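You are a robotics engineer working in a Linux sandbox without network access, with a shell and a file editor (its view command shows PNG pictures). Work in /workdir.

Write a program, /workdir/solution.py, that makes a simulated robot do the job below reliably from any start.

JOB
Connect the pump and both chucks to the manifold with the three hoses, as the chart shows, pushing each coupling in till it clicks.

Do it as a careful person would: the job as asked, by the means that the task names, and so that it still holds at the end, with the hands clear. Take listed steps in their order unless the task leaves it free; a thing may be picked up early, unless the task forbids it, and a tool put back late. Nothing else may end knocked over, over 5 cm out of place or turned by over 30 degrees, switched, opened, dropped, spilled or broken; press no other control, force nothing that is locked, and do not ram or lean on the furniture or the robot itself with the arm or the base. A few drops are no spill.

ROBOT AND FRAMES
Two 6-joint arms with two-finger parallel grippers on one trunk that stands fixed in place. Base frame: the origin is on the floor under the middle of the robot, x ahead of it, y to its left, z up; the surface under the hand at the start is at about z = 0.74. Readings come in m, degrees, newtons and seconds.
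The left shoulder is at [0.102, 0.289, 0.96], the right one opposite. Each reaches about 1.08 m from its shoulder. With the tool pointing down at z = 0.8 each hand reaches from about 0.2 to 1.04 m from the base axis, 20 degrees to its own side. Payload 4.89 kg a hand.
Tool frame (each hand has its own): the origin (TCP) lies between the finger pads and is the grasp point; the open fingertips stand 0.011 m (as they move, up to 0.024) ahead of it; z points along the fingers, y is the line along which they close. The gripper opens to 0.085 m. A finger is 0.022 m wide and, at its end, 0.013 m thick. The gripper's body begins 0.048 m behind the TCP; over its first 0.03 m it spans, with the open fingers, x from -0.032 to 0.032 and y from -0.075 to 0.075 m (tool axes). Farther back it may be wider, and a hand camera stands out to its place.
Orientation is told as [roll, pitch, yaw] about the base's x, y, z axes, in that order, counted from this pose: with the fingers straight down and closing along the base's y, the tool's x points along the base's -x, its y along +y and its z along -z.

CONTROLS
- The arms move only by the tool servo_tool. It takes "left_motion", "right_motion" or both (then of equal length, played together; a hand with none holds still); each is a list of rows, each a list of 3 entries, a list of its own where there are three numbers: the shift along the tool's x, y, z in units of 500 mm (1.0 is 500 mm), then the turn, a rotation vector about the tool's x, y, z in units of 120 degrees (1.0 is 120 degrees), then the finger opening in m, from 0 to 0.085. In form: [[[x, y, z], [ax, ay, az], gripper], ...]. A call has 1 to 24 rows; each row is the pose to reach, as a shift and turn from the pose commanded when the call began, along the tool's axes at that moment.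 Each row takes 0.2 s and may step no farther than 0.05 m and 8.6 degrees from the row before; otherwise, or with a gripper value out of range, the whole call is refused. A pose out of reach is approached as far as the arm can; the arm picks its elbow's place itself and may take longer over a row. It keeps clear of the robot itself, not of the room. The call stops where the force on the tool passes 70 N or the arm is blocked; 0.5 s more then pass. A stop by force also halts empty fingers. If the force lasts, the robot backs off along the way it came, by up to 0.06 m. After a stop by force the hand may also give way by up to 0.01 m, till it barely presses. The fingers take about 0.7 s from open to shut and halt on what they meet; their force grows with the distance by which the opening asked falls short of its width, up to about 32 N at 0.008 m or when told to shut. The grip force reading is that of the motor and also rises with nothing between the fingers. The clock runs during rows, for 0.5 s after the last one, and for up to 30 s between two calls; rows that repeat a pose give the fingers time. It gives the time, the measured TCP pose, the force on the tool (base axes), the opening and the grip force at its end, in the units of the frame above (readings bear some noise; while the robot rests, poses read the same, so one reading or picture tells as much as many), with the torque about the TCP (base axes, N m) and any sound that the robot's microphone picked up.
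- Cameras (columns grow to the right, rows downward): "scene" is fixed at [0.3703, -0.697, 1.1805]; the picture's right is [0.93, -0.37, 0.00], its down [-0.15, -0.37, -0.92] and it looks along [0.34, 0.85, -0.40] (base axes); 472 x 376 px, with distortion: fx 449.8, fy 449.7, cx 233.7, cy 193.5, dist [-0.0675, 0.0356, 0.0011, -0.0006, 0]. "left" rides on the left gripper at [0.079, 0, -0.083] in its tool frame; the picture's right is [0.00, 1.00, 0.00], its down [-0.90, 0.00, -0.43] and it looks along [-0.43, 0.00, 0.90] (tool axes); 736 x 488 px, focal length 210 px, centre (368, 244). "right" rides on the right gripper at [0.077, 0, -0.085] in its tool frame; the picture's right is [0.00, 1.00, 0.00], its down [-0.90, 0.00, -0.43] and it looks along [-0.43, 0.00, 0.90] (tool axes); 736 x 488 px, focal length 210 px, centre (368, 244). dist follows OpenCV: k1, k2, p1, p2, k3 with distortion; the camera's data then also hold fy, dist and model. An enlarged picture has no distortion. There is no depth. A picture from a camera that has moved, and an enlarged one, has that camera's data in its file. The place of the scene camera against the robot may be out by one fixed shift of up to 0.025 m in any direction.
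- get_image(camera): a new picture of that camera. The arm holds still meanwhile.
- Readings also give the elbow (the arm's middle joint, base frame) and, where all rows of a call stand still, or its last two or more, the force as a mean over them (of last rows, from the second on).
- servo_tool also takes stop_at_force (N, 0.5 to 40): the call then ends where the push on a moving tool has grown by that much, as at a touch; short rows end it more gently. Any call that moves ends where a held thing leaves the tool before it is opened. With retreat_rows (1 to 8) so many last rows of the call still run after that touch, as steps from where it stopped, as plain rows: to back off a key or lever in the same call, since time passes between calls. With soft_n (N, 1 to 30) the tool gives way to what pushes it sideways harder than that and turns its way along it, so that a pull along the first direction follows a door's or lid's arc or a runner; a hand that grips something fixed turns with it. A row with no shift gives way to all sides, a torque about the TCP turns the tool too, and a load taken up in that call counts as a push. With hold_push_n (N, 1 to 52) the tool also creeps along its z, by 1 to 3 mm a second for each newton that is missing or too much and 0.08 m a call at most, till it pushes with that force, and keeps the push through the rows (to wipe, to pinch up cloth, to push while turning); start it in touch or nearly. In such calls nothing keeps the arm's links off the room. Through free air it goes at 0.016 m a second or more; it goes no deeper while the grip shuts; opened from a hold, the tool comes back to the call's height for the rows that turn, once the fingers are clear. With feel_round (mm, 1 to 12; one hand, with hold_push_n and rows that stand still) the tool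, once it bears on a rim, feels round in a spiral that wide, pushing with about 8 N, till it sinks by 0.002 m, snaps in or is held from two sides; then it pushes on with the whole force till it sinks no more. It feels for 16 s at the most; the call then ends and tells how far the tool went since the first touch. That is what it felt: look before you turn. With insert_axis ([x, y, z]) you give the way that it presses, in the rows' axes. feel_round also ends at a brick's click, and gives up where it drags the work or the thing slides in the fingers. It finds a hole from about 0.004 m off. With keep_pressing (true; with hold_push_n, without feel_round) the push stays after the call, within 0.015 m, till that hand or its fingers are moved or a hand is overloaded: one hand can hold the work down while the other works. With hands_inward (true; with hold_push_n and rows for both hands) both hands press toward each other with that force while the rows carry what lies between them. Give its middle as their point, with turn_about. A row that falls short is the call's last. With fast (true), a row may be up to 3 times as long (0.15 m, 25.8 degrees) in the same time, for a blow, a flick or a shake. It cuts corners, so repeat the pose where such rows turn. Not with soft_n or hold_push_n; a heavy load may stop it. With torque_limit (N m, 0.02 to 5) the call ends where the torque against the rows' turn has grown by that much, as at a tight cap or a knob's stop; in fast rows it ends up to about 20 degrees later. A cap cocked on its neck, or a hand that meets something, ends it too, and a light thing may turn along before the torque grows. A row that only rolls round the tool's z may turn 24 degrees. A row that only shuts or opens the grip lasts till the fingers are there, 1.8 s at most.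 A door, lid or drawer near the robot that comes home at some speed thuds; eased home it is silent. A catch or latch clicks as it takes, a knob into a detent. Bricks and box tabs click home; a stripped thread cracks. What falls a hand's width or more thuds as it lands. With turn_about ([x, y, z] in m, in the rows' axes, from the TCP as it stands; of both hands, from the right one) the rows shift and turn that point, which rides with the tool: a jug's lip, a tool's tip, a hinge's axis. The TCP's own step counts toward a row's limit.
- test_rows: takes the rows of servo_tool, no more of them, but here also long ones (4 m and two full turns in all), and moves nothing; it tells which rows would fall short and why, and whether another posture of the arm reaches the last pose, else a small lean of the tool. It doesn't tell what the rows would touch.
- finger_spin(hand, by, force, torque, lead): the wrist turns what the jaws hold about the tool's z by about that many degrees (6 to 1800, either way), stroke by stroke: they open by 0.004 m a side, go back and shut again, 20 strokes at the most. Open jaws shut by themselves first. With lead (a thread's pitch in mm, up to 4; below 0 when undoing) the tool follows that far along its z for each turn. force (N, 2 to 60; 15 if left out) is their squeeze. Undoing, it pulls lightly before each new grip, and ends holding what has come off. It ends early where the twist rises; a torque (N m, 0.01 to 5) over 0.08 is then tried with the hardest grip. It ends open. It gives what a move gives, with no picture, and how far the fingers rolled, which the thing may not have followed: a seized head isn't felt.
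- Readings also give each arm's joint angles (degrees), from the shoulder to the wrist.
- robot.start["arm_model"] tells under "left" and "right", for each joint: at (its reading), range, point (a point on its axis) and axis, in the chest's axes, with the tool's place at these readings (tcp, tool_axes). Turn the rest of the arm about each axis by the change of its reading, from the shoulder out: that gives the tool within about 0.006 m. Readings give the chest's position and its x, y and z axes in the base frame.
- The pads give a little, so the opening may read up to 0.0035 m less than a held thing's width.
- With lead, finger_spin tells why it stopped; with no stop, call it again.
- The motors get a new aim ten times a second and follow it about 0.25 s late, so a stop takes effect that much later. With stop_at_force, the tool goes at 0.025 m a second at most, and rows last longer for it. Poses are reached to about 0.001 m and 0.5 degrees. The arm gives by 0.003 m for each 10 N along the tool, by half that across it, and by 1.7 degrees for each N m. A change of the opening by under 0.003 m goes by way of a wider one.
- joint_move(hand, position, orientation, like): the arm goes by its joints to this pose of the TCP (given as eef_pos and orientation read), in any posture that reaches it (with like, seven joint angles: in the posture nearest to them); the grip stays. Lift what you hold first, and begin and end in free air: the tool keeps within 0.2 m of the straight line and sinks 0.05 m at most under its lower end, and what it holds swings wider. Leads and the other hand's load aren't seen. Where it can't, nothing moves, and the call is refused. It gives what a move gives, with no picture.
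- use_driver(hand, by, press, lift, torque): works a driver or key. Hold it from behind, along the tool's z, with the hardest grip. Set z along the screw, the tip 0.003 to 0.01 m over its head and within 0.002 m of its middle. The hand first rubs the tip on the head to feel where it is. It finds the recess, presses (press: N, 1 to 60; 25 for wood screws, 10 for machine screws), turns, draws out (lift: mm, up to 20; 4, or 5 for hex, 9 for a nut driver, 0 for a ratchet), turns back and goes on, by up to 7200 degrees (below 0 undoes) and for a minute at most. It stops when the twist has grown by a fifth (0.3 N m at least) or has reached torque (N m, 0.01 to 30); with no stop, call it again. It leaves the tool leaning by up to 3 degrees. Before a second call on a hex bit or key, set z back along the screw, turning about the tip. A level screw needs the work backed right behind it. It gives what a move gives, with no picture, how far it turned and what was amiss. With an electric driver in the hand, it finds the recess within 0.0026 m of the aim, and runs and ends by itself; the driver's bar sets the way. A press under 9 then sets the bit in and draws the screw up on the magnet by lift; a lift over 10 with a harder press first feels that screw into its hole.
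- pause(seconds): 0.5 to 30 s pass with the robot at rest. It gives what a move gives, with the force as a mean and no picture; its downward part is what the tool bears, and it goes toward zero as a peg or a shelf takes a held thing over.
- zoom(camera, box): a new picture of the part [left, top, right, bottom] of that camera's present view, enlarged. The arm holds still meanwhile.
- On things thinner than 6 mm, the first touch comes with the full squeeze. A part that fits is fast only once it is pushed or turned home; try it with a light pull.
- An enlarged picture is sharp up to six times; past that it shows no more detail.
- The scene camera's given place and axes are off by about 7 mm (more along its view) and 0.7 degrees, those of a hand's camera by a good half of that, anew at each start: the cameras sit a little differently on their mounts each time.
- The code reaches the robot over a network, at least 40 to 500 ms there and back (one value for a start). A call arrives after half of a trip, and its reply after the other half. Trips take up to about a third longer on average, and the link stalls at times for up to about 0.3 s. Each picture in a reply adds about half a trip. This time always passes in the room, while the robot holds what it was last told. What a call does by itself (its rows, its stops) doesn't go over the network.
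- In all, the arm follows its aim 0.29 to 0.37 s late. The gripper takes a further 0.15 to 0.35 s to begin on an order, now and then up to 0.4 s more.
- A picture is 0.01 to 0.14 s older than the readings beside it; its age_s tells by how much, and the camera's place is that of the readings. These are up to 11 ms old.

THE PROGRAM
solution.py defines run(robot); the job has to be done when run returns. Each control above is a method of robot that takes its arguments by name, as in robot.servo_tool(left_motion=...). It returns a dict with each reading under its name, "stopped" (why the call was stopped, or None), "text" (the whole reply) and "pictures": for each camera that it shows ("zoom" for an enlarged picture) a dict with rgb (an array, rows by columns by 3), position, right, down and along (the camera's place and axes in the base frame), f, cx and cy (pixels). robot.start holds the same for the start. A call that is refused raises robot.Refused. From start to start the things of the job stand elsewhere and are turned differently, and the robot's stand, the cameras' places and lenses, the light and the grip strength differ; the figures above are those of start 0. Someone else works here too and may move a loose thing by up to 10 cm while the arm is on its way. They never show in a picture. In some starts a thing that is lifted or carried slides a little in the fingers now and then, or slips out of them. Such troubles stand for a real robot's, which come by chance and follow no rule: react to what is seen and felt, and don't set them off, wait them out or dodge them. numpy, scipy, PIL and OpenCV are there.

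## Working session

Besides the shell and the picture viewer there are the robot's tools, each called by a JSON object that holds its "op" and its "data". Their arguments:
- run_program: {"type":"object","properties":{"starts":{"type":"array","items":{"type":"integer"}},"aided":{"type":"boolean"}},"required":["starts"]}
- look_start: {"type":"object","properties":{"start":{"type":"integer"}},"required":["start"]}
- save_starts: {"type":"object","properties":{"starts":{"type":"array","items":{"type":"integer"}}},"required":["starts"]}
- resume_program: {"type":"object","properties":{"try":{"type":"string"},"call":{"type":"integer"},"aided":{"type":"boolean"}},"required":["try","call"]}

Start 0 reads:
clock: 0.0
left_eef_pos: [0.6539, 0.469, 1.0366]
left_orientation: [0.0, 0.0, 0.0]
left_contact_force: [-0.1, -0.4, 0.1]
left_moment: [-0.01, -0.03, 0.03]
left_gripper_width: 0.0855
left_gripper_force: 0.1
left_joint angles: [-17.7, 13.6, 0.0, 90.3, 103.9, 90.0, -17.7]
left_elbow: [0.1565, 0.4428, 1.3747]
right_eef_pos: [0.603, -0.2146, 1.0434]
right_orientation: [0.0, 0.0, 0.0]
right_contact_force: [0.3, 0.6, -0.4]
right_moment: [-0.01, 0.02, 0.02]
right_gripper_width: 0.0851
right_gripper_force: 0.1
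right_joint angles: [7.4, 11.3, 0.0, 92.1, 103.5, 90.0, 7.4]
right_elbow: [0.1413, -0.3996, 1.377]
chest position: [-0.0001, -0.0001, 0.9599]
chest axes: [[1.0, 0.0, 0.0], [0.0, 1.0, 0.0], [0.0, 0.0, 1.0]]
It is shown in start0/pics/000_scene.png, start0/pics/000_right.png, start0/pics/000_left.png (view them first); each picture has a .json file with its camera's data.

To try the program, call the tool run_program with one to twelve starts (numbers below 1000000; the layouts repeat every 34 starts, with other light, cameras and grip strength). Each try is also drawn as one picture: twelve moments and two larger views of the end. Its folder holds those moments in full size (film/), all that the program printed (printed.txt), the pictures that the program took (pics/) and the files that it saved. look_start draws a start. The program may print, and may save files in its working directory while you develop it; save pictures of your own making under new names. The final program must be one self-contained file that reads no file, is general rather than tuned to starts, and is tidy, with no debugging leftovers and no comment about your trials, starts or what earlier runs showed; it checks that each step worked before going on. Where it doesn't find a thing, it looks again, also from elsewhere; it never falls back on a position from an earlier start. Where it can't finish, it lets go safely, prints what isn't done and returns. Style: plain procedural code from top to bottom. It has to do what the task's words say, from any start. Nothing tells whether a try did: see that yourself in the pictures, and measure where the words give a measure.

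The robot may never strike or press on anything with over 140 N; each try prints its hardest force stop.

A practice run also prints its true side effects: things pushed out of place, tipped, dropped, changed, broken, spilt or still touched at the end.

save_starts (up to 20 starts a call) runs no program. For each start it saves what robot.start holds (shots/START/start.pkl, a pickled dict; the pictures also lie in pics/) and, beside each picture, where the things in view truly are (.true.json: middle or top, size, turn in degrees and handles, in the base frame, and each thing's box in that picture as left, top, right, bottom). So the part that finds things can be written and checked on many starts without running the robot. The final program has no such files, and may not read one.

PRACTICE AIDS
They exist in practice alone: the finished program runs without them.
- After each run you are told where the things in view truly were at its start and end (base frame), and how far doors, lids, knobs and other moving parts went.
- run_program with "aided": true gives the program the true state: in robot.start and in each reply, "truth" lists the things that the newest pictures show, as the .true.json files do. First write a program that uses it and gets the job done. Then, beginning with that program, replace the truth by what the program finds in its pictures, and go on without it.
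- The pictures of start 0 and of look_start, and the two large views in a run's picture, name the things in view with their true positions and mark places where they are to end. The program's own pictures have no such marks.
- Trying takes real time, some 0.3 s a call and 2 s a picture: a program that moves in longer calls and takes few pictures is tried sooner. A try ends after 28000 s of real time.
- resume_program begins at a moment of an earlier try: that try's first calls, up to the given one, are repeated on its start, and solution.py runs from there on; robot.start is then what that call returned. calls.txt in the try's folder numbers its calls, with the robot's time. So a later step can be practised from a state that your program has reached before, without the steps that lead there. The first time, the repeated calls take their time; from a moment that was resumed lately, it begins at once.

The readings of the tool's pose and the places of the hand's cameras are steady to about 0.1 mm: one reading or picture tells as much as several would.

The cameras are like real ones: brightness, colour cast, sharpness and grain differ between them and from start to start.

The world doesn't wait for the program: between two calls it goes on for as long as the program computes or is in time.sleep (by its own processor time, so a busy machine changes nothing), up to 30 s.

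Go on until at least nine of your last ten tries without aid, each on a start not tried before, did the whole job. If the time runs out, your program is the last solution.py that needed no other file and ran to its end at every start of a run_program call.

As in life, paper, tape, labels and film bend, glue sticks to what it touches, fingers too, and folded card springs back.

```bash
cd /workdir; ls -laR . | head -50; cat start0/pics/*.json; nproc; free -g; python3 -V
```

```text
.:
total 16
drwxr-xr-x  4 agent agent 4096 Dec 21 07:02 .
drwxr-xr-x 22 root  root  4096 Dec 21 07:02 ..
drwxr-xr-x  2 agent agent 4096 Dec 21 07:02 pics
drwxr-xr-x  3 agent agent 4096 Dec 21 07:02 start0

./pics:
total 8
drwxr-xr-x 2 agent agent 4096 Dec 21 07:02 .
drwxr-xr-x 4 agent agent 4096 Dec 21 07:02 ..

./start0:
total 12
drwxr-xr-x 3 agent agent 4096 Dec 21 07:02 .
drwxr-xr-x 4 agent agent 4096 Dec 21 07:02 ..
drwxr-xr-x 2 agent agent 4096 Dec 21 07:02 pics

./start0/pics:
total 1120
drwxr-xr-x 2 agent agent   4096 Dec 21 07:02 .
drwxr-xr-x 3 agent agent   4096 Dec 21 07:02 ..
-rw-r--r-- 1 agent agent    194 Jan  1  1970 000_left.json
-rw-r--r-- 1 agent agent 425573 Jan  1  1970 000_left.png
-rw-r--r-- 1 agent agent    196 Jan  1  1970 000_right.json
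-rw-r--r-- 1 agent agent 452740 Jan  1  1970 000_right.png
-rw-r--r-- 1 agent agent    277 Jan  1  1970 000_scene.json
-rw-r--r-- 1 agent agent 243710 Jan  1  1970 000_scene.png
{"position": [0.5742, 0.4688, 1.1203], "right": [0.0008, 1.0, 0.0015], "down": [0.9026, -0.0014, 0.4304], "along": [0.4304, 0.001, -0.9026], "f": 210.5, "cx": 368.0, "cy": 244.0, "age_s": 0.025}{"position": [0.5264, -0.2146, 1.1281], "right": [0.0008, 1.0, 0.0017], "down": [0.9027, -0.0015, 0.4303], "along": [0.4303, 0.0011, -0.9027], "f": 210.5, "cx": 368.0, "cy": 244.0, "age_s": 0.039}{"position": [0.3703, -0.697, 1.1805], "right": [0.9275, -0.3739, 0.0], "down": [-0.1496, -0.3713, -0.9164], "along": [0.3426, 0.8499, -0.4003], "f": 449.8, "cx": 233.7, "cy": 193.5, "fy": 449.7, "dist": [-0.0675, 0.0356, 0.0011, -0.0006, 0], "model": "radial", "age_s": 0.044}2
               total        used        free      shared  buff/cache   available
Mem:               3           0           3           0           0           3
Swap:              0           0           0
Python 3.13.15
```

View /workdir/start0/pics/000_scene.png

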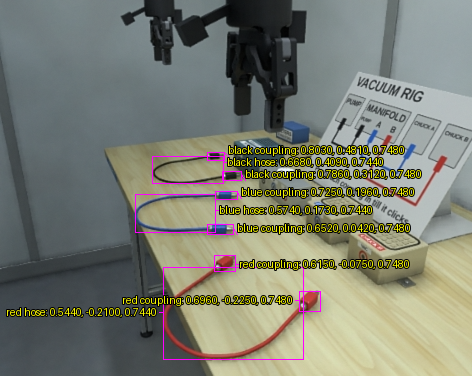

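View /workdir/start0/pics/000_right.png

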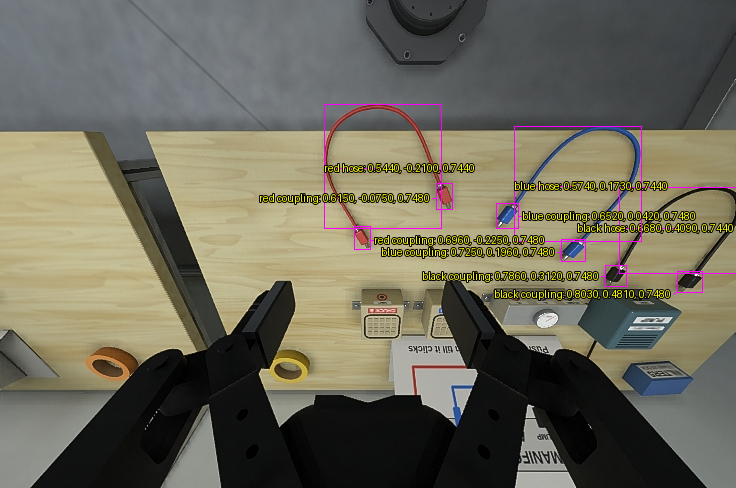

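View /workdir/start0/pics/000_left.png

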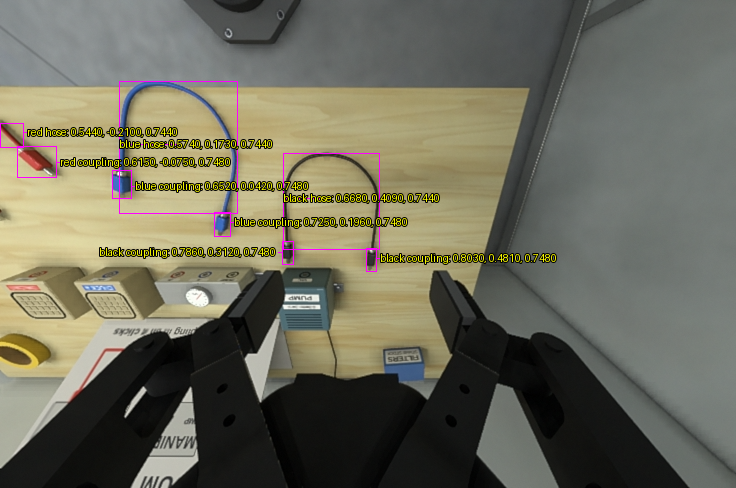

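{"op": "save_starts", "data": {"starts": [0,1,2,3,4,5,6,7,8,9,10,11,12,13,14,15,16,17,18,19]}}

```text
shots/0: start.pkl, pics/000_scene.true.json, pics/000_right.true.json, pics/000_left.true.json
shots/1: start.pkl, pics/000_scene.true.json, pics/000_right.true.json, pics/000_left.true.json
shots/2: start.pkl, pics/000_scene.true.json, pics/000_right.true.json, pics/000_left.true.json
shots/3: start.pkl, pics/000_scene.true.json, pics/000_right.true.json, pics/000_left.true.json
shots/4: start.pkl, pics/000_scene.true.json, pics/000_right.true.json, pics/000_left.true.json
shots/5: start.pkl, pics/000_scene.true.json, pics/000_right.true.json, pics/000_left.true.json
shots/6: start.pkl, pics/000_scene.true.json, pics/000_right.true.json, pics/000_left.true.json
shots/7: start.pkl, pics/000_scene.true.json, pics/000_right.true.json, pics/000_left.true.json
shots/8: start.pkl, pics/000_scene.true.json, pics/000_right.true.json, pics/000_left.true.json
shots/9: start.pkl, pics/000_scene.true.json, pics/000_right.true.json, pics/000_left.true.json
shots/10: start.pkl, pics/000_scene.true.json, pics/000_right.true.json, pics/000_left.true.json
shots/11: start.pkl, pics/000_scene.true.json, pics/000_right.true.json, pics/000_left.true.json
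shots/12: start.pkl, pics/000_scene.true.json, pics/000_right.true.json, pics/000_left.true.json
shots/13: start.pkl, pics/000_scene.true.json, pics/000_right.true.json, pics/000_left.true.json
shots/14: start.pkl, pics/000_scene.true.json, pics/000_right.true.json, pics/000_left.true.json
shots/15: start.pkl, pics/000_scene.true.json, pics/000_right.true.json, pics/000_left.true.json
shots/16: start.pkl, pics/000_scene.true.json, pics/000_right.true.json, pics/000_left.true.json
shots/17: start.pkl, pics/000_scene.true.json, pics/000_right.true.json, pics/000_left.true.json
shots/18: start.pkl, pics/000_scene.true.json, pics/000_right.true.json, pics/000_left.true.json
shots/19: start.pkl, pics/000_scene.true.json, pics/000_right.true.json, pics/000_left.true.json
```

{"op": "look_start", "data": {"start": 1}}

```text
clock: 0.0
left_eef_pos: [0.6279, 0.2594, 1.0723]
left_orientation: [0.0, 0.0, 0.0]
left_contact_force: [-1.0, 0.5, 1.1]
left_moment: [0.02, -0.05, 0.0]
left_gripper_width: 0.0852
left_gripper_force: 0.1
left_joint angles: [2.7, 11.9, 0.0, 87.1, 99.0, 90.0, 2.7]
left_elbow: [0.1475, 0.4102, 1.3782]
right_eef_pos: [0.53, -0.1822, 1.0631]
right_orientation: [0.0, 0.0, 0.0]
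right_contact_force: [-0.2, 0.5, -0.1]
right_moment: [-0.04, 0.01, -0.01]
right_gripper_width: 0.0851
right_gripper_force: 0.0
right_joint angles: [12.1, 3.5, 0.0, 98.2, 101.7, 90.0, 12.1]
right_elbow: [0.0843, -0.407, 1.3815]
chest position: [-0.0, 0.0003, 0.9602]
chest axes: [[1.0, 0.0, 0.0], [0.0, 1.0, 0.0], [0.0, 0.0, 1.0]]
pictures: runs/002_start1/pics/000_scene.png, runs/002_start1/pics/000_right.png, runs/002_start1/pics/000_left.png
```

```bash
cd /workdir; ls shots/0 shots/0/pics; cat shots/0/pics/000_scene.true.json; echo; cat shots/0/pics/000_left.true.json; echo; python3 -c "
import pickle
d=pickle.load(open('shots/0/start.pkl','rb'))
for k,v in d.items():
    if k=='pictures':
        for c,p in v.items(): print(c,{a:(b if a!='rgb' else b.shape) for a,b in p.items()})
    else: print(k,':',v)
"; pip list 2>/dev/null
```

```text
shots/0:
pics
start.pkl

shots/0/pics:
000_left.json
000_left.png
000_left.true.json
000_right.json
000_right.png
000_right.true.json
000_scene.json
000_scene.png
000_scene.true.json
{"time_s": 0.0, "things": [{"name": "black hose", "centre": [0.668, 0.409, 0.744], "corners": [[0.616, 0.354, 0.743], [0.759, 0.315, 0.748], [0.775, 0.484, 0.748], [0.634, 0.477, 0.743]], "top_z": 0.748, "box": [152, 156, 223, 183]}, {"name": "black coupling", "centre": [0.803, 0.481, 0.748], "size": [0.017, 0.017, 0.043], "yaw": -96.0, "tilt": 90, "foot_top_z": [0.74, 0.757], "box": [207, 152, 224, 160]}, {"name": "black coupling", "centre": [0.786, 0.312, 0.748], "size": [0.017, 0.017, 0.043], "yaw": -96.0, "tilt": 90, "foot_top_z": [0.74, 0.757], "box": [222, 171, 241, 180]}, {"name": "blue hose", "centre": [0.574, 0.173, 0.744], "corners": [[0.507, 0.139, 0.743], [0.628, 0.054, 0.748], [0.7, 0.208, 0.748], [0.552, 0.243, 0.743]], "top_z": 0.748, "box":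 [135, 194, 215, 232]}, {"name": "blue coupling", "centre": [0.725, 0.196, 0.748], "size": [0.017, 0.017, 0.043], "yaw": -115.0, "tilt": 90, "foot_top_z": [0.74, 0.757], "box": [215, 191, 237, 199]}, {"name": "blue coupling", "centre": [0.652, 0.042, 0.748], "size": [0.017, 0.017, 0.043], "yaw": -115.0, "tilt": 90, "foot_top_z": [0.74, 0.757], "box": [207, 224, 233, 234]}, {"name": "red hose", "centre": [0.544, -0.21, 0.744], "corners": [[0.532, -0.284, 0.743], [0.672, -0.238, 0.748], [0.591, -0.088, 0.748], [0.478, -0.173, 0.742]], "top_z": 0.748, "box": [163, 267, 303, 359]}, {"name": "red coupling", "centre": [0.615, -0.075, 0.748], "size": [0.017, 0.017, 0.043], "yaw": -62.0, "tilt": 90, "foot_top_z": [0.74, 0.757], "box": [214, 255, 235, 271]}, {"name": "red coupling", "centre": [0.696, -0.225, 0.748], "size": [0.017, 0.017, 0.043], "yaw": -62.0, "tilt": 90, "foot_top_z": [0.74, 0.757], "box": [299, 291, 320, 311]}]}
{"time_s": 0.0, "things": [{"name": "black hose", "centre": [0.668, 0.409, 0.744], "corners": [[0.616, 0.354, 0.743], [0.759, 0.315, 0.748], [0.775, 0.484, 0.748], [0.634, 0.477, 0.743]], "top_z": 0.748, "box": [283, 153, 379, 249]}, {"name": "black coupling", "centre": [0.803, 0.481, 0.748], "size": [0.017, 0.017, 0.043], "yaw": -96.0, "tilt": 90, "foot_top_z": [0.74, 0.757], "box": [366, 248, 376, 271]}, {"name": "black coupling", "centre": [0.786, 0.312, 0.748], "size": [0.017, 0.017, 0.043], "yaw": -96.0, "tilt": 90, "foot_top_z": [0.74, 0.757], "box": [282, 241, 293, 264]}, {"name": "blue hose", "centre": [0.574, 0.173, 0.744], "corners": [[0.507, 0.139, 0.743], [0.628, 0.054, 0.748], [0.7, 0.208, 0.748], [0.552, 0.243, 0.743]], "top_z": 0.748, "box": [119, 81, 237, 213]}, {"name": "blue coupling", "centre": [0.725, 0.196, 0.748], "size": [0.017, 0.017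, 0.043], "yaw": -115.0, "tilt": 90, "foot_top_z": [0.74, 0.757], "box": [214, 212, 230, 236]}, {"name": "blue coupling", "centre": [0.652, 0.042, 0.748], "size": [0.017, 0.017, 0.043], "yaw": -115.0, "tilt": 90, "foot_top_z": [0.74, 0.757], "box": [112, 170, 131, 198]}, {"name": "red hose", "centre": [0.544, -0.21, 0.744], "corners": [[0.532, -0.284, 0.743], [0.672, -0.238, 0.748], [0.591, -0.088, 0.748], [0.478, -0.173, 0.742]], "top_z": 0.748, "box": [0, 123, 23, 147]}, {"name": "red coupling", "centre": [0.615, -0.075, 0.748], "size": [0.017, 0.017, 0.043], "yaw": -62.0, "tilt": 90, "foot_top_z": [0.74, 0.757], "box": [17, 146, 56, 177]}, {"name": "red coupling", "centre": [0.696, -0.225, 0.748], "size": [0.017, 0.017, 0.043], "yaw": -62.0, "tilt": 90, "foot_top_z": [0.74, 0.757]}]}
stopped : None
text : clock: 0.0
left_eef_pos: [0.6539, 0.469, 1.0366]
left_orientation: [0.0, 0.0, 0.0]
left_contact_force: [-0.1, -0.4, 0.1]
left_moment: [-0.01, -0.03, 0.03]
left_gripper_width: 0.0855
left_gripper_force: 0.1
left_joint angles: [-17.7, 13.6, 0.0, 90.3, 103.9, 90.0, -17.7]
left_elbow: [0.1565, 0.4428, 1.3747]
right_eef_pos: [0.603, -0.2146, 1.0434]
right_orientation: [0.0, 0.0, 0.0]
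right_contact_force: [0.3, 0.6, -0.4]
right_moment: [-0.01, 0.02, 0.02]
right_gripper_width: 0.0851
right_gripper_force: 0.1
right_joint angles: [7.4, 11.3, 0.0, 92.1, 103.5, 90.0, 7.4]
right_elbow: [0.1413, -0.3996, 1.377]
chest position: [-0.0001, -0.0001, 0.9599]
chest axes: [[1.0, 0.0, 0.0], [0.0, 1.0, 0.0], [0.0, 0.0, 1.0]]
clock : 0.0
left_eef_pos : [0.6539, 0.469, 1.0366]
left_orientation : [0.0, 0.0, 0.0]
left_contact_force : [-0.1, -0.4, 0.1]
left_moment : [-0.01, -0.03, 0.03]
left_gripper_width : 0.0855
left_gripper_force : 0.1
left_joint angles : [-17.7, 13.6, 0.0, 90.3, 103.9, 90.0, -17.7]
left_elbow : [0.1565, 0.4428, 1.3747]
right_eef_pos : [0.603, -0.2146, 1.0434]
right_orientation : [0.0, 0.0, 0.0]
right_contact_force : [0.3, 0.6, -0.4]
right_moment : [-0.01, 0.02, 0.02]
right_gripper_width : 0.0851
right_gripper_force : 0.1
right_joint angles : [7.4, 11.3, 0.0, 92.1, 103.5, 90.0, 7.4]
right_elbow : [0.1413, -0.3996, 1.377]
chest position : [-0.0001, -0.0001, 0.9599]
chest axes : [[1.0, 0.0, 0.0], [0.0, 1.0, 0.0], [0.0, 0.0, 1.0]]
scene {'position': array([ 0.3703, -0.697 ,  1.1805]), 'right': array([ 0.9275, -0.3739,  0.    ]), 'down': array([-0.1496, -0.3713, -0.9164]), 'along': array([ 0.3426,  0.8499, -0.4003]), 'f': 449.8, 'cx': 233.7, 'cy': 193.5, 'fy': 449.7, 'dist': array([-0.0675,  0.0356,  0.0011, -0.0006,  0.    ]), 'model': 'radial', 'age_s': 0.044, 'rgb': (376, 472, 3)}
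right {'position': array([ 0.5264, -0.2146,  1.1281]), 'right': array([8.0e-04, 1.0e+00, 1.7e-03]), 'down': array([ 0.9027, -0.0015,  0.4303]), 'along': array([ 0.4303,  0.0011, -0.9027]), 'f': 210.5, 'cx': 368.0, 'cy': 244.0, 'age_s': 0.039, 'rgb': (488, 736, 3)}
left {'position': array([0.5742, 0.4688, 1.1203]), 'right': array([8.0e-04, 1.0e+00, 1.5e-03]), 'down': array([ 0.9026, -0.0014,  0.4304]), 'along': array([ 0.4304,  0.001 , -0.9026]), 'f': 210.5, 'cx': 368.0, 'cy': 244.0, 'age_s': 0.025, 'rgb': (488, 736, 3)}
arm_model : {'left': {'at': [-17.73, 13.62, 0.0, 90.32, 103.94, 89.99, -17.73], 'range': [[-170.0, 170.0], [-95.0, 112.0], [0.0, 0.0], [2.0, 164.0], [-66.0, 273.0], [-170.0, 170.0], [-175.0, 175.0]], 'point': [[0.06, 0.42, 0.0], [0.102, 0.2886, 0.0], [0.102, 0.2886, 0.0], [0.1575, 0.4438, 0.413], [0.5199, 0.5597, 0.3186], [0.5585, 0.4387, 0.3186], [0.6538, 0.4691, 0.2186]], 'axis': [[0.0, 0.0, -1.0], [-0.3045, 0.9525, 0.0], [0.0, 0.0, 0.0], [-0.3045, 0.9525, 0.0], [0.3045, -0.9525, 0.0], [0.9525, 0.3045, 0.0001], [-0.0001, 0.0001, 1.0]], 'slides': [False, False, False, False, False, False, False], 'tcp': [0.6538, 0.4691, 0.0766], 'tool_axes': [[-1.0, 0.0, -0.0001], [0.0, 1.0, -0.0001], [0.0001, -0.0001, -1.0]]}, 'right': {'at': [7.37, 11.33, 0.0, 92.14, 103.47, 90.01, 7.38], 'range': [[-170.0, 170.0], [-95.0, 112.0], [0.0, 0.0], [2.0, 164.0], [-66.0, 273.0], [-170.0, 170.0], [-175.0, 175.0]], 'point': [[0.06, -0.42, 0.0], [0.0423, -0.2831, 0.0], [0.0423, -0.2831, 0.0], [0.1419, -0.4023, 0.4167], [0.52, -0.3534, 0.3254], [0.5037, -0.2275, 0.3254], [0.6029, -0.2147, 0.2254]], 'axis': [[0.0, 0.0, 1.0], [-0.1283, 0.9917, 0.0], [0.0, 0.0, 0.0], [-0.1283, 0.9917, 0.0], [0.1283, -0.9917, 0.0], [-0.9917, -0.1283, 0.0], [0.0, -0.0001, -1.0]], 'slides': [False, False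, False, False, False, False, False], 'tcp': [0.6029, -0.2147, 0.0834], 'tool_axes': [[-1.0, 0.0001, 0.0], [0.0001, 1.0, -0.0001], [0.0, -0.0001, -1.0]]}}
```

```bash
cd /workdir; mkdir -p v; python3 -c "
from PIL import Image
for k in range(2):
    W=Image.new('RGB',(472*4,376*3))
    for i in range(12):
        n=k*12+i
        if n<20: W.paste(Image.open(f'shots/{n}/pics/000_scene.png'),(472*(i%4),376*(i//4)))
    W.save(f'v/scenes{k}.png')
"
```

```text
(no output)
```

View /workdir/v/scenes0.png

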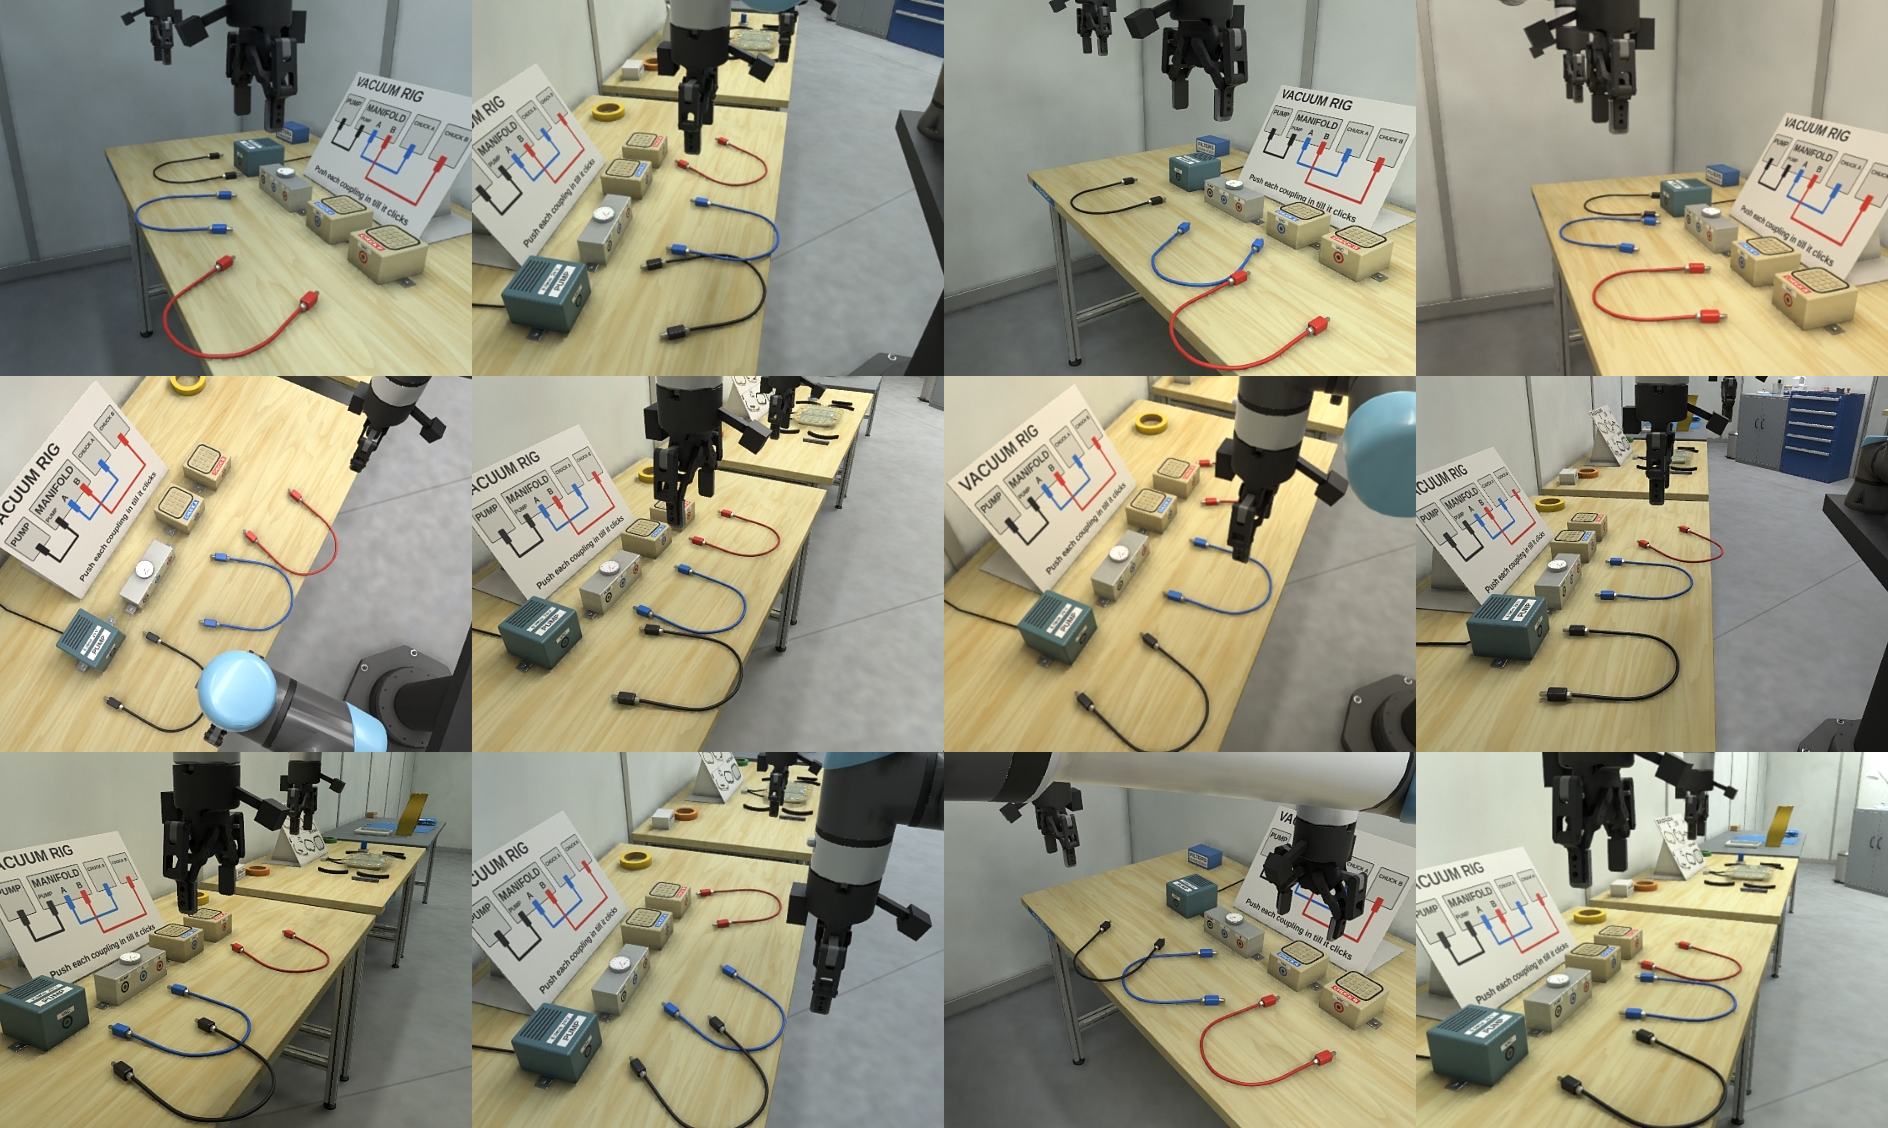

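```bash
cd /workdir; python3 -c "
from PIL import Image
for k in range(5):
    W=Image.new('RGB',(736*2,400*4))
    for i in range(4):
        n=k*4+i
        W.paste(Image.open(f'shots/{n}/pics/000_right.png').crop((0,0,736,400)),(0,400*i))
        W.paste(Image.open(f'shots/{n}/pics/000_left.png').crop((0,0,736,400)),(736,400*i))
    W.save(f'v/hands{k}.png')
"
python3 -c "
import pickle,json,numpy as np
for n in range(20):
    d=pickle.load(open(f'shots/{n}/start.pkl','rb'))
    T={}
    for c in ['scene','left','right']:
        for t in json.load(open(f'shots/{n}/pics/000_{c}.true.json'))['things']:
            if 'coupling' in t['name']: T[(t['name'],tuple(t['centre']))]=t
    print(n,d['left_eef_pos'],d['right_eef_pos'],d['left_orientation'],d['right_orientation'],d['chest position'],d['pictures']['left']['f'],d['pictures']['right']['f'],d['pictures']['left']['rgb'].shape)
    print('    ',[(k[0][:3],k[1],t['yaw'],t['tilt']) for k,t in T.items()])
"; python3 -c "import numpy,scipy,cv2,PIL;print(numpy.__version__,scipy.__version__,cv2.__version__,PIL.__version__)"; python3 -c "import matplotlib"; python3 -c "import torch"; python3 -c "import mujoco"; which gcc g++ cc
```

```text
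0 [0.6539, 0.469, 1.0366] [0.603, -0.2146, 1.0434] [0.0, 0.0, 0.0] [0.0, 0.0, 0.0] [-0.0001, -0.0001, 0.9599] 210.5 210.5 (488, 736, 3)
     [('bla', (0.803, 0.481, 0.748), -96.0, 90), ('bla', (0.786, 0.312, 0.748), -96.0, 90), ('blu', (0.725, 0.196, 0.748), -115.0, 90), ('blu', (0.652, 0.042, 0.748), -115.0, 90), ('red', (0.615, -0.075, 0.748), -62.0, 90), ('red', (0.696, -0.225, 0.748), -62.0, 90)]
1 [0.6279, 0.2594, 1.0723] [0.53, -0.1822, 1.0631] [0.0, 0.0, 0.0] [0.0, 0.0, 0.0] [-0.0, 0.0003, 0.9602] 210.5 210.5 (488, 736, 3)
     [('bla', (0.652, 0.364, 0.748), -63.0, 90), ('bla', (0.734, 0.215, 0.748), -61.0, 90), ('blu', (0.697, 0.162, 0.749), -92.0, 88), ('blu', (0.686, -0.01, 0.748), -94.0, 90), ('red', (0.768, -0.169, 0.748), -119.0, 90), ('red', (0.687, -0.318, 0.748), -119.0, 90)]
2 [0.6597, 0.3669, 1.1116] [0.5585, -0.1997, 1.0738] [0.0, 0.0, 0.0] [0.0, 0.0, 0.0] [-0.0, -0.0001, 0.96] 210.5 210.5 (488, 736, 3)
     [('bla', (0.763, 0.417, 0.748), -93.0, 90), ('bla', (0.754, 0.248, 0.748), -93.0, 90), ('blu', (0.723, 0.082, 0.748), -62.0, 90), ('blu', (0.803, -0.068, 0.748), -62.0, 90), ('red', (0.693, -0.143, 0.748), -86.0, 90), ('red', (0.705, -0.313, 0.748), -86.0, 90)]
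3 [0.5866, 0.3455, 1.0487] [0.5358, -0.1654, 1.0655] [0.0, 0.0, 0.0] [0.0, 0.0, 0.0] [-0.0001, -0.0001, 0.9601] 210.5 210.5 (488, 736, 3)
     [('bla', (0.847, 0.471, 0.748), -117.0, 90), ('bla', (0.771, 0.318, 0.748), -116.0, 90), ('blu', (0.756, 0.272, 0.748), -126.0, 90), ('blu', (0.655, 0.135, 0.748), -126.0, 90), ('red', (0.757, 0.004, 0.748), -108.0, 90), ('red', (0.705, -0.157, 0.748), -108.0, 90)]
4 [0.5918, 0.3149, 1.0475] [0.5859, -0.1733, 1.1128] [0.0, 0.0, 0.0] [0.0, 0.0, 0.0] [0.0001, 0.0, 0.9598] 210.5 210.5 (488, 736, 3)
     [('bla', (0.84, 0.445, 0.748), -90.0, 90), ('bla', (0.84, 0.275, 0.748), -90.0, 90), ('blu', (0.736, 0.182, 0.748), -70.0, 90), ('blu', (0.795, 0.022, 0.748), -70.0, 90), ('red', (0.753, -0.068, 0.748), -107.0, 90), ('red', (0.703, -0.231, 0.748), -107.0, 90)]
5 [0.6028, 0.2694, 1.0979] [0.6402, -0.3022, 1.0212] [0.0, 0.0, 0.0] [0.0, 0.0, 0.0] [0.0001, 0.0002, 0.9599] 210.5 210.5 (488, 736, 3)
     [('bla', (0.698, 0.362, 0.748), -75.0, 90), ('bla', (0.742, 0.198, 0.748), -75.0, 90), ('blu', (0.786, 0.154, 0.748), -94.0, 90), ('blu', (0.775, -0.016, 0.748), -94.0, 90), ('red', (0.799, -0.145, 0.748), -94.0, 90), ('red', (0.785, -0.314, 0.748), -94.0, 90)]
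6 [0.5818, 0.3629, 1.0881] [0.5516, -0.0998, 1.0854] [0.0, 0.0, 0.0] [0.0, 0.0, 0.0] [0.0002, -0.0, 0.96] 210.5 210.5 (488, 736, 3)
     [('bla', (0.798, 0.554, 0.748), -106.0, 90), ('bla', (0.749, 0.391, 0.748), -106.0, 90), ('blu', (0.753, 0.272, 0.748), -86.0, 90), ('blu', (0.766, 0.102, 0.748), -86.0, 90), ('red', (0.798, -0.045, 0.748), -62.0, 90), ('red', (0.879, -0.195, 0.748), -61.0, 90)]
7 [0.6807, 0.3115, 1.0312] [0.557, -0.2177, 1.0884] [0.0, 0.0, 0.0] [0.0, 0.0, 0.0] [0.0002, 0.0001, 0.96] 210.5 210.5 (488, 736, 3)
     [('bla', (0.826, 0.477, 0.748), -84.0, 90), ('bla', (0.842, 0.307, 0.748), -84.0, 90), ('blu', (0.813, 0.169, 0.748), -85.0, 90), ('blu', (0.827, 0.0, 0.748), -85.0, 90), ('red', (0.77, -0.129, 0.748), -130.0, 90), ('red', (0.661, -0.259, 0.748), -130.0, 90)]
8 [0.5908, 0.2919, 1.0191] [0.6888, -0.3032, 1.0279] [0.0, 0.0, 0.0] [0.0, 0.0, 0.0] [0.0, -0.0002, 0.96] 210.5 210.5 (488, 736, 3)
     [('bla', (0.718, 0.344, 0.748), -104.0, 90), ('bla', (0.675, 0.178, 0.749), -105.0, 87), ('blu', (0.793, 0.263, 0.748), -91.0, 90), ('blu', (0.791, 0.093, 0.748), -91.0, 90), ('red', (0.789, -0.16, 0.748), -117.0, 90), ('red', (0.713, -0.312, 0.748), -117.0, 90)]
9 [0.5355, 0.2656, 1.0043] [0.6898, -0.369, 1.0122] [0.0, 0.0, 0.0] [0.0, 0.0, 0.0] [-0.0, -0.0, 0.9602] 210.5 210.5 (488, 736, 3)
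     [('bla', (0.81, 0.265, 0.748), -127.0, 90), ('bla', (0.707, 0.129, 0.749), -128.0, 87), ('blu', (0.804, 0.116, 0.748), -118.0, 90), ('blu', (0.724, -0.033, 0.748), -118.0, 90), ('red', (0.785, -0.211, 0.748), -59.0, 90), ('red', (0.874, -0.356, 0.748), -59.0, 90)]
10 [0.5293, 0.1847, 1.0133] [0.705, -0.2896, 1.022] [0.0, 0.0, 0.0] [0.0, 0.0, 0.0] [0.0, 0.0001, 0.9601] 210.5 210.5 (488, 736, 3)
     [('bla', (0.663, 0.289, 0.748), -60.0, 90), ('bla', (0.728, 0.133, 0.749), -60.0, 88), ('blu', (0.795, 0.027, 0.748), -124.0, 90), ('blu', (0.695, -0.11, 0.748), -126.0, 90), ('red', (0.789, -0.18, 0.748), -102.0, 90), ('red', (0.755, -0.347, 0.748), -102.0, 90)]
11 [0.6337, 0.3272, 1.0699] [0.7044, -0.3757, 1.0359] [0.0, 0.0, 0.0] [0.0, 0.0, 0.0] [-0.0001, -0.0002, 0.9599] 210.5 210.5 (488, 736, 3)
     [('bla', (0.719, 0.286, 0.748), -108.0, 90), ('bla', (0.665, 0.125, 0.748), -108.0, 90), ('blu', (0.714, 0.057, 0.748), -79.0, 90), ('blu', (0.747, -0.109, 0.748), -79.0, 90), ('red', (0.771, -0.181, 0.748), -105.0, 90), ('red', (0.727, -0.345, 0.748), -105.0, 90)]
12 [0.5421, 0.1419, 1.1006] [0.4987, -0.3267, 1.0543] [0.0, 0.0, 0.0] [0.0, 0.0, 0.0] [0.0002, 0.0001, 0.9602] 210.5 210.5 (488, 736, 3)
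     [('bla', (0.692, 0.286, 0.748), -63.0, 90), ('bla', (0.768, 0.134, 0.748), -63.0, 90), ('blu', (0.696, -0.034, 0.748), -62.0, 90), ('blu', (0.775, -0.184, 0.748), -62.0, 90), ('red', (0.758, -0.316, 0.748), -72.0, 90), ('red', (0.809, -0.479, 0.748), -72.0, 90)]
13 [0.5438, 0.1364, 1.048] [0.5202, -0.2088, 1.0321] [0.0, 0.0, 0.0] [0.0, 0.0, 0.0] [0.0002, -0.0001, 0.9599] 210.5 210.5 (488, 736, 3)
     [('bla', (0.871, 0.341, 0.748), -117.0, 90), ('bla', (0.793, 0.19, 0.748), -117.0, 90), ('blu', (0.747, 0.022, 0.748), -84.0, 90), ('blu', (0.764, -0.147, 0.748), -84.0, 90), ('red', (0.641, -0.229, 0.748), -104.0, 90), ('red', (0.6, -0.394, 0.748), -104.0, 90)]
14 [0.6621, 0.1252, 1.0043] [0.536, -0.3655, 1.0547] [0.0, 0.0, 0.0] [0.0, 0.0, 0.0] [0.0, 0.0001, 0.96] 210.5 210.5 (488, 736, 3)
     [('bla', (0.676, 0.249, 0.748), -70.0, 90), ('bla', (0.736, 0.089, 0.748), -70.0, 90), ('blu', (0.665, -0.028, 0.748), -56.0, 90), ('blu', (0.76, -0.169, 0.748), -56.0, 90), ('red', (0.667, -0.243, 0.748), -119.0, 90), ('red', (0.586, -0.392, 0.748), -118.0, 90)]
15 [0.6456, 0.3686, 1.1083] [0.5396, -0.1518, 1.0098] [0.0, 0.0, 0.0] [0.0, 0.0, 0.0] [-0.0, 0.0001, 0.9602] 210.5 210.5 (488, 736, 3)
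     [('bla', (0.728, 0.443, 0.748), -103.0, 90), ('bla', (0.69, 0.277, 0.748), -103.0, 90), ('blu', (0.687, 0.137, 0.748), -72.0, 90), ('blu', (0.74, -0.025, 0.748), -72.0, 90), ('red', (0.675, -0.128, 0.748), -84.0, 90), ('red', (0.693, -0.297, 0.748), -84.0, 90)]
16 [0.6503, 0.3727, 1.0206] [0.5688, -0.2146, 1.0225] [0.0, 0.0, 0.0] [0.0, 0.0, 0.0] [0.0002, -0.0001, 0.9599] 210.5 210.5 (488, 736, 3)
     [('bla', (0.732, 0.414, 0.748), -71.0, 90), ('bla', (0.788, 0.253, 0.748), -71.0, 90), ('blu', (0.747, 0.142, 0.748), -109.0, 90), ('blu', (0.693, -0.019, 0.748), -109.0, 90), ('red', (0.719, -0.188, 0.748), -72.0, 90), ('red', (0.771, -0.35, 0.748), -72.0, 90)]
17 [0.55, 0.2247, 1.0145] [0.5478, -0.2648, 1.0758] [0.0, 0.0, 0.0] [0.0, 0.0, 0.0] [-0.0001, 0.0001, 0.9599] 210.5 210.5 (488, 736, 3)
     [('bla', (0.859, 0.326, 0.748), -126.0, 90), ('bla', (0.759, 0.189, 0.748), -126.0, 90), ('blu', (0.762, 0.008, 0.748), -103.0, 90), ('blu', (0.723, -0.157, 0.748), -103.0, 90), ('red', (0.625, -0.236, 0.748), -62.0, 90), ('red', (0.705, -0.385, 0.748), -62.0, 90)]
18 [0.6232, 0.2474, 1.1114] [0.6068, -0.3837, 1.0317] [0.0, 0.0, 0.0] [0.0, 0.0, 0.0] [-0.0001, 0.0002, 0.96] 210.5 210.5 (488, 736, 3)
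     [('bla', (0.701, 0.245, 0.748), -80.0, 90), ('bla', (0.725, 0.076, 0.749), -80.0, 87), ('blu', (0.757, 0.022, 0.748), -122.0, 90), ('blu', (0.666, -0.121, 0.748), -123.0, 90), ('red', (0.593, -0.218, 0.748), -65.0, 90), ('red', (0.664, -0.372, 0.748), -65.0, 90)]
19 [0.5275, 0.1892, 1.101] [0.5632, -0.2647, 1.1057] [0.0, 0.0, 0.0] [0.0, 0.0, 0.0] [-0.0001, -0.0001, 0.9599] 210.5 210.5 (488, 736, 3)
     [('bla', (0.693, 0.311, 0.748), -63.0, 90), ('bla', (0.771, 0.159, 0.748), -63.0, 90), ('blu', (0.697, 0.124, 0.748), -93.0, 90), ('blu', (0.688, -0.046, 0.748), -93.0, 90), ('red', (0.682, -0.17, 0.748), -97.0, 90), ('red', (0.662, -0.339, 0.748), -97.0, 90)]
2.3.5 1.16.1 4.12.0 12.3.0Traceback (most recent call last):
  File "<string>", line 1, in <module>
    import matplotlib
ModuleNotFoundError: No module named 'matplotlib'
Traceback (most recent call last):
  File "<string>", line 1, in <module>
    import torch
ModuleNotFoundError: No module named 'torch'
which: no gcc in (/usr/local/sbin:/usr/local/bin:/usr/sbin:/usr/bin:/sbin:/bin)
which: no g++ in (/usr/local/sbin:/usr/local/bin:/usr/sbin:/usr/bin:/sbin:/bin)
which: no cc in (/usr/local/sbin:/usr/local/bin:/usr/sbin:/usr/bin:/sbin:/bin)
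```

View /workdir/v/hands0.png

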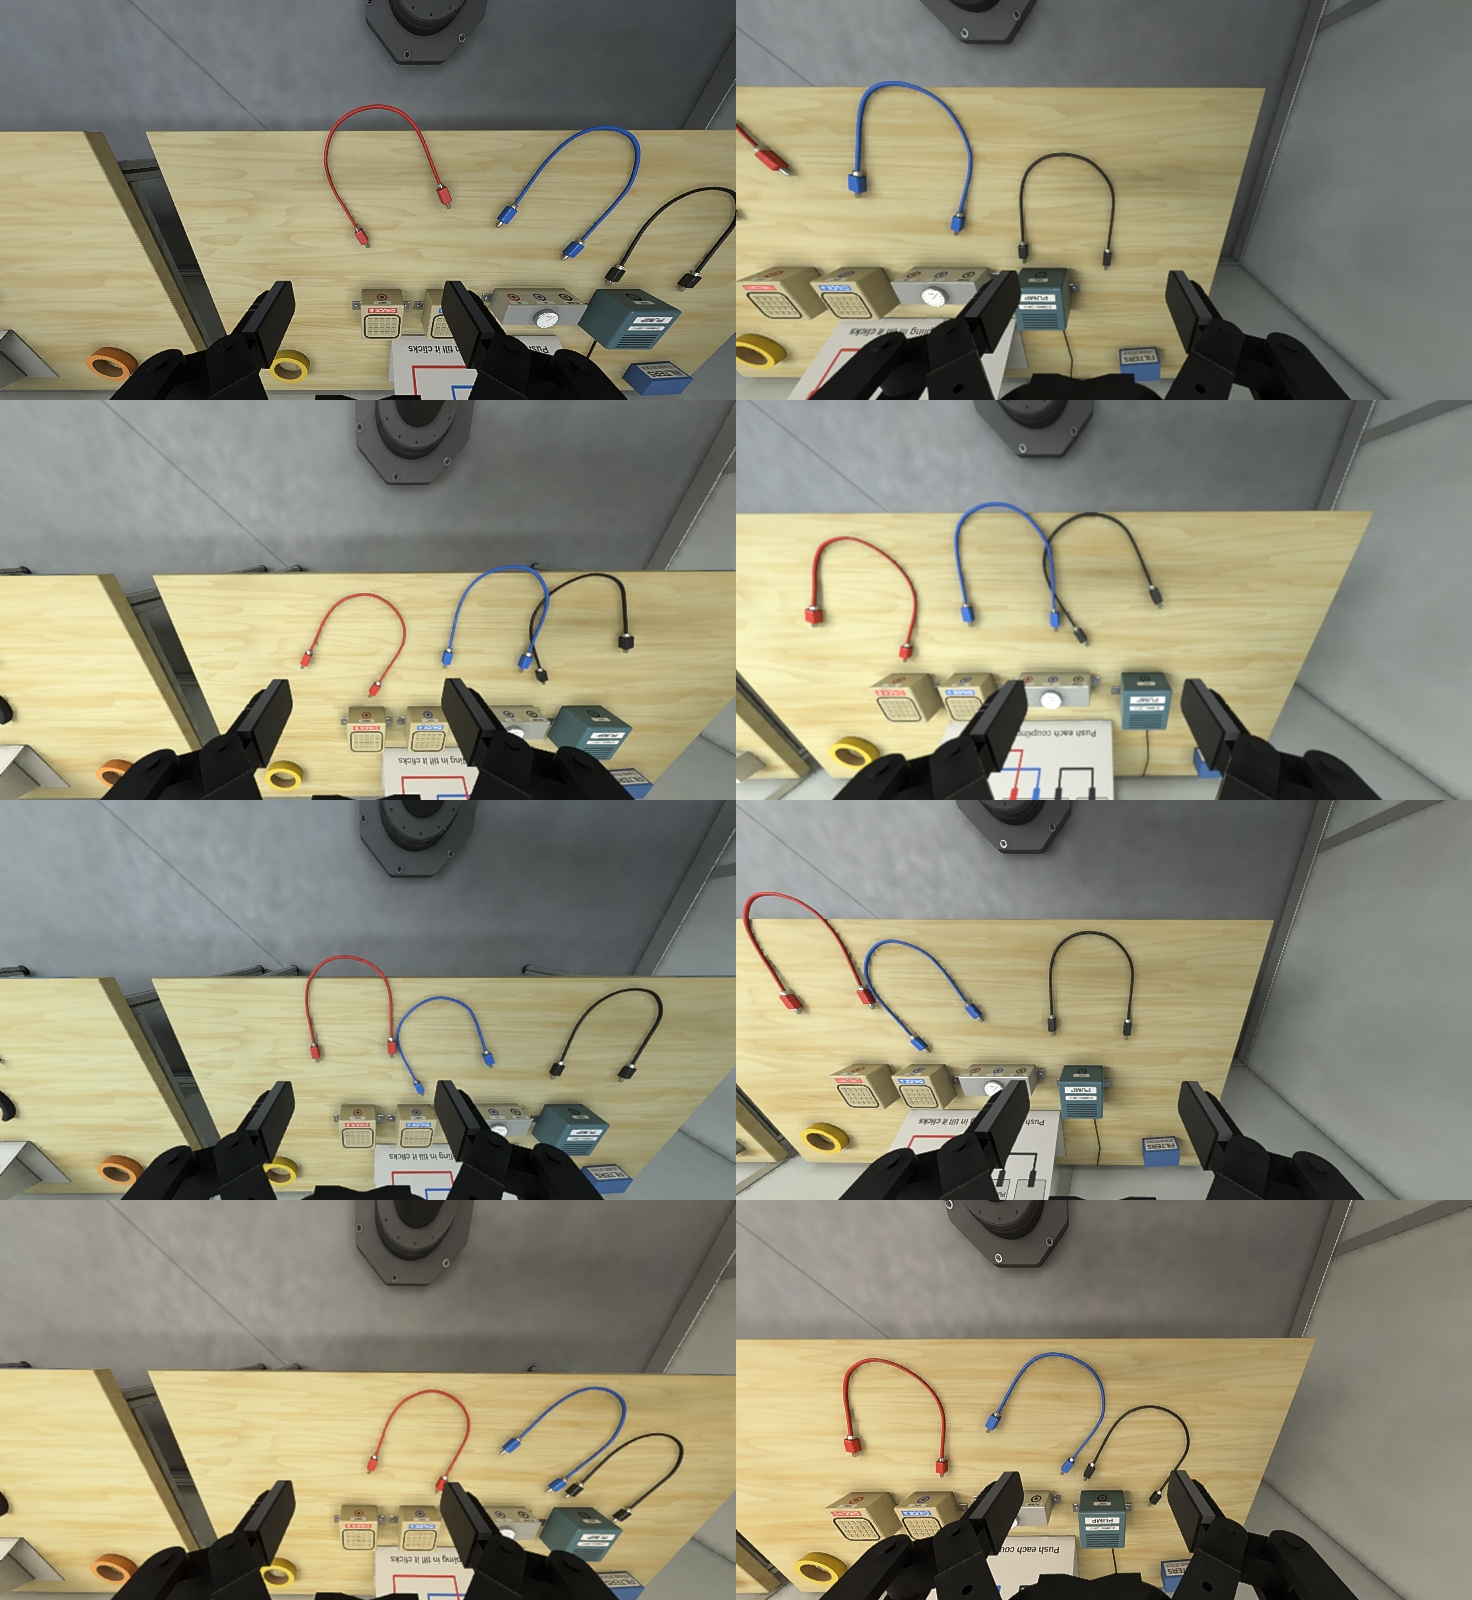

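```bash
cd /workdir; cat > lib0.py <<'EOF'
import numpy as np, cv2, pickle
from scipy.spatial.transform import Rotation as Rot
R0 = np.diag([-1.0, 1.0, -1.0])
S = {}
def rot(yaw=0.0, tilt=0.0, roll=0.0):
    return Rot.from_euler('xyz', [roll, -tilt, yaw], degrees=True).as_matrix() @ R0
def note(r):
    for k, v in r.items():
        if k != 'pictures': S[k] = v
    return r
def pose(h):
    return np.array(S[h + '_eef_pos']), Rot.from_euler('xyz', S[h + '_orientation'], degrees=True).as_matrix() @ R0
def rows_to(h, p, R, g, step=0.04, turn=7.0, hold=0):
    p0, Ra = pose(h)
    d = Ra.T @ (np.asarray(p) - p0); w = Rot.from_matrix(Ra.T @ R).as_rotvec(degrees=True)
    n = int(max(1, np.ceil(np.linalg.norm(d) / step), np.ceil(np.linalg.norm(w) / turn)))
    rows = [[list(d * (i + 1) / n / 0.5), list(w * (i + 1) / n / 120), g] for i in range(n)]
    return rows + [rows[-1]] * hold
def move(robot, h, p, R, g, step=0.04, hold=0, **kw):
    while True:
        rows = rows_to(h, p, R, g, step, hold=hold)
        r = note(robot.servo_tool(**{h + '_motion': rows[:24]}, **kw))
        if len(rows) <= 24 or r['stopped']: return r
LOG = []
def keep(name, r, cam):
    LOG.append((name, r['pictures'][cam], dict(S)))
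def dump():
    pickle.dump(LOG, open('log.pkl', 'wb'))
EOF
cat lib0.py > solution.py; cat >> solution.py <<'EOF'
def run(robot):
    note(robot.start)
    print(robot.start.get('truth'))
    h='left'
    r=move(robot,h,[0.80,0.2,0.90],rot(0,0),0.085); print(r['text'], r['pictures'].keys())
    r=robot.get_image(camera=h); print(r['text'], r.keys()); keep('a',r,h)
    r=robot.zoom(camera=h,box=[280,180,460,300]); print(r['text'],{k:(v if k!='rgb' else v.shape) for k,v in r['pictures']['zoom'].items()}); keep('az',r,'zoom')
    r=move(robot,h,[0.84,0.2,0.84],rot(0,25),0.085); print(r['text'])
    r=robot.get_image(camera=h); keep('b',r,h)
    r=robot.zoom(camera=h,box=[268,170,468,303]); keep('bz',r,'zoom')
    r=move(robot,h,[0.84,0.2,0.84],rot(0,25),0.017,hold=5); print(r['text'])
    r=robot.get_image(camera=h); keep('c',r,h)
    r=robot.zoom(camera=h,box=[307,270,429,351]); keep('cz',r,'zoom')
    r=move(robot,h,[0.70,0.2,0.95],rot(0,35),0.085); print(r['text'])
    r=robot.get_image(camera=h); keep('d',r,h)
    print(robot.test_rows(left_motion=rows_to(h,[0.95,0.0,0.77],rot(0,0),0.05,step=1,turn=100))['text'])
    print(robot.test_rows(left_motion=rows_to(h,[0.95,0.0,0.77],rot(0,25),0.05,step=1,turn=100))['text'])
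    dump()
EOF
```

```text
(no output)
```

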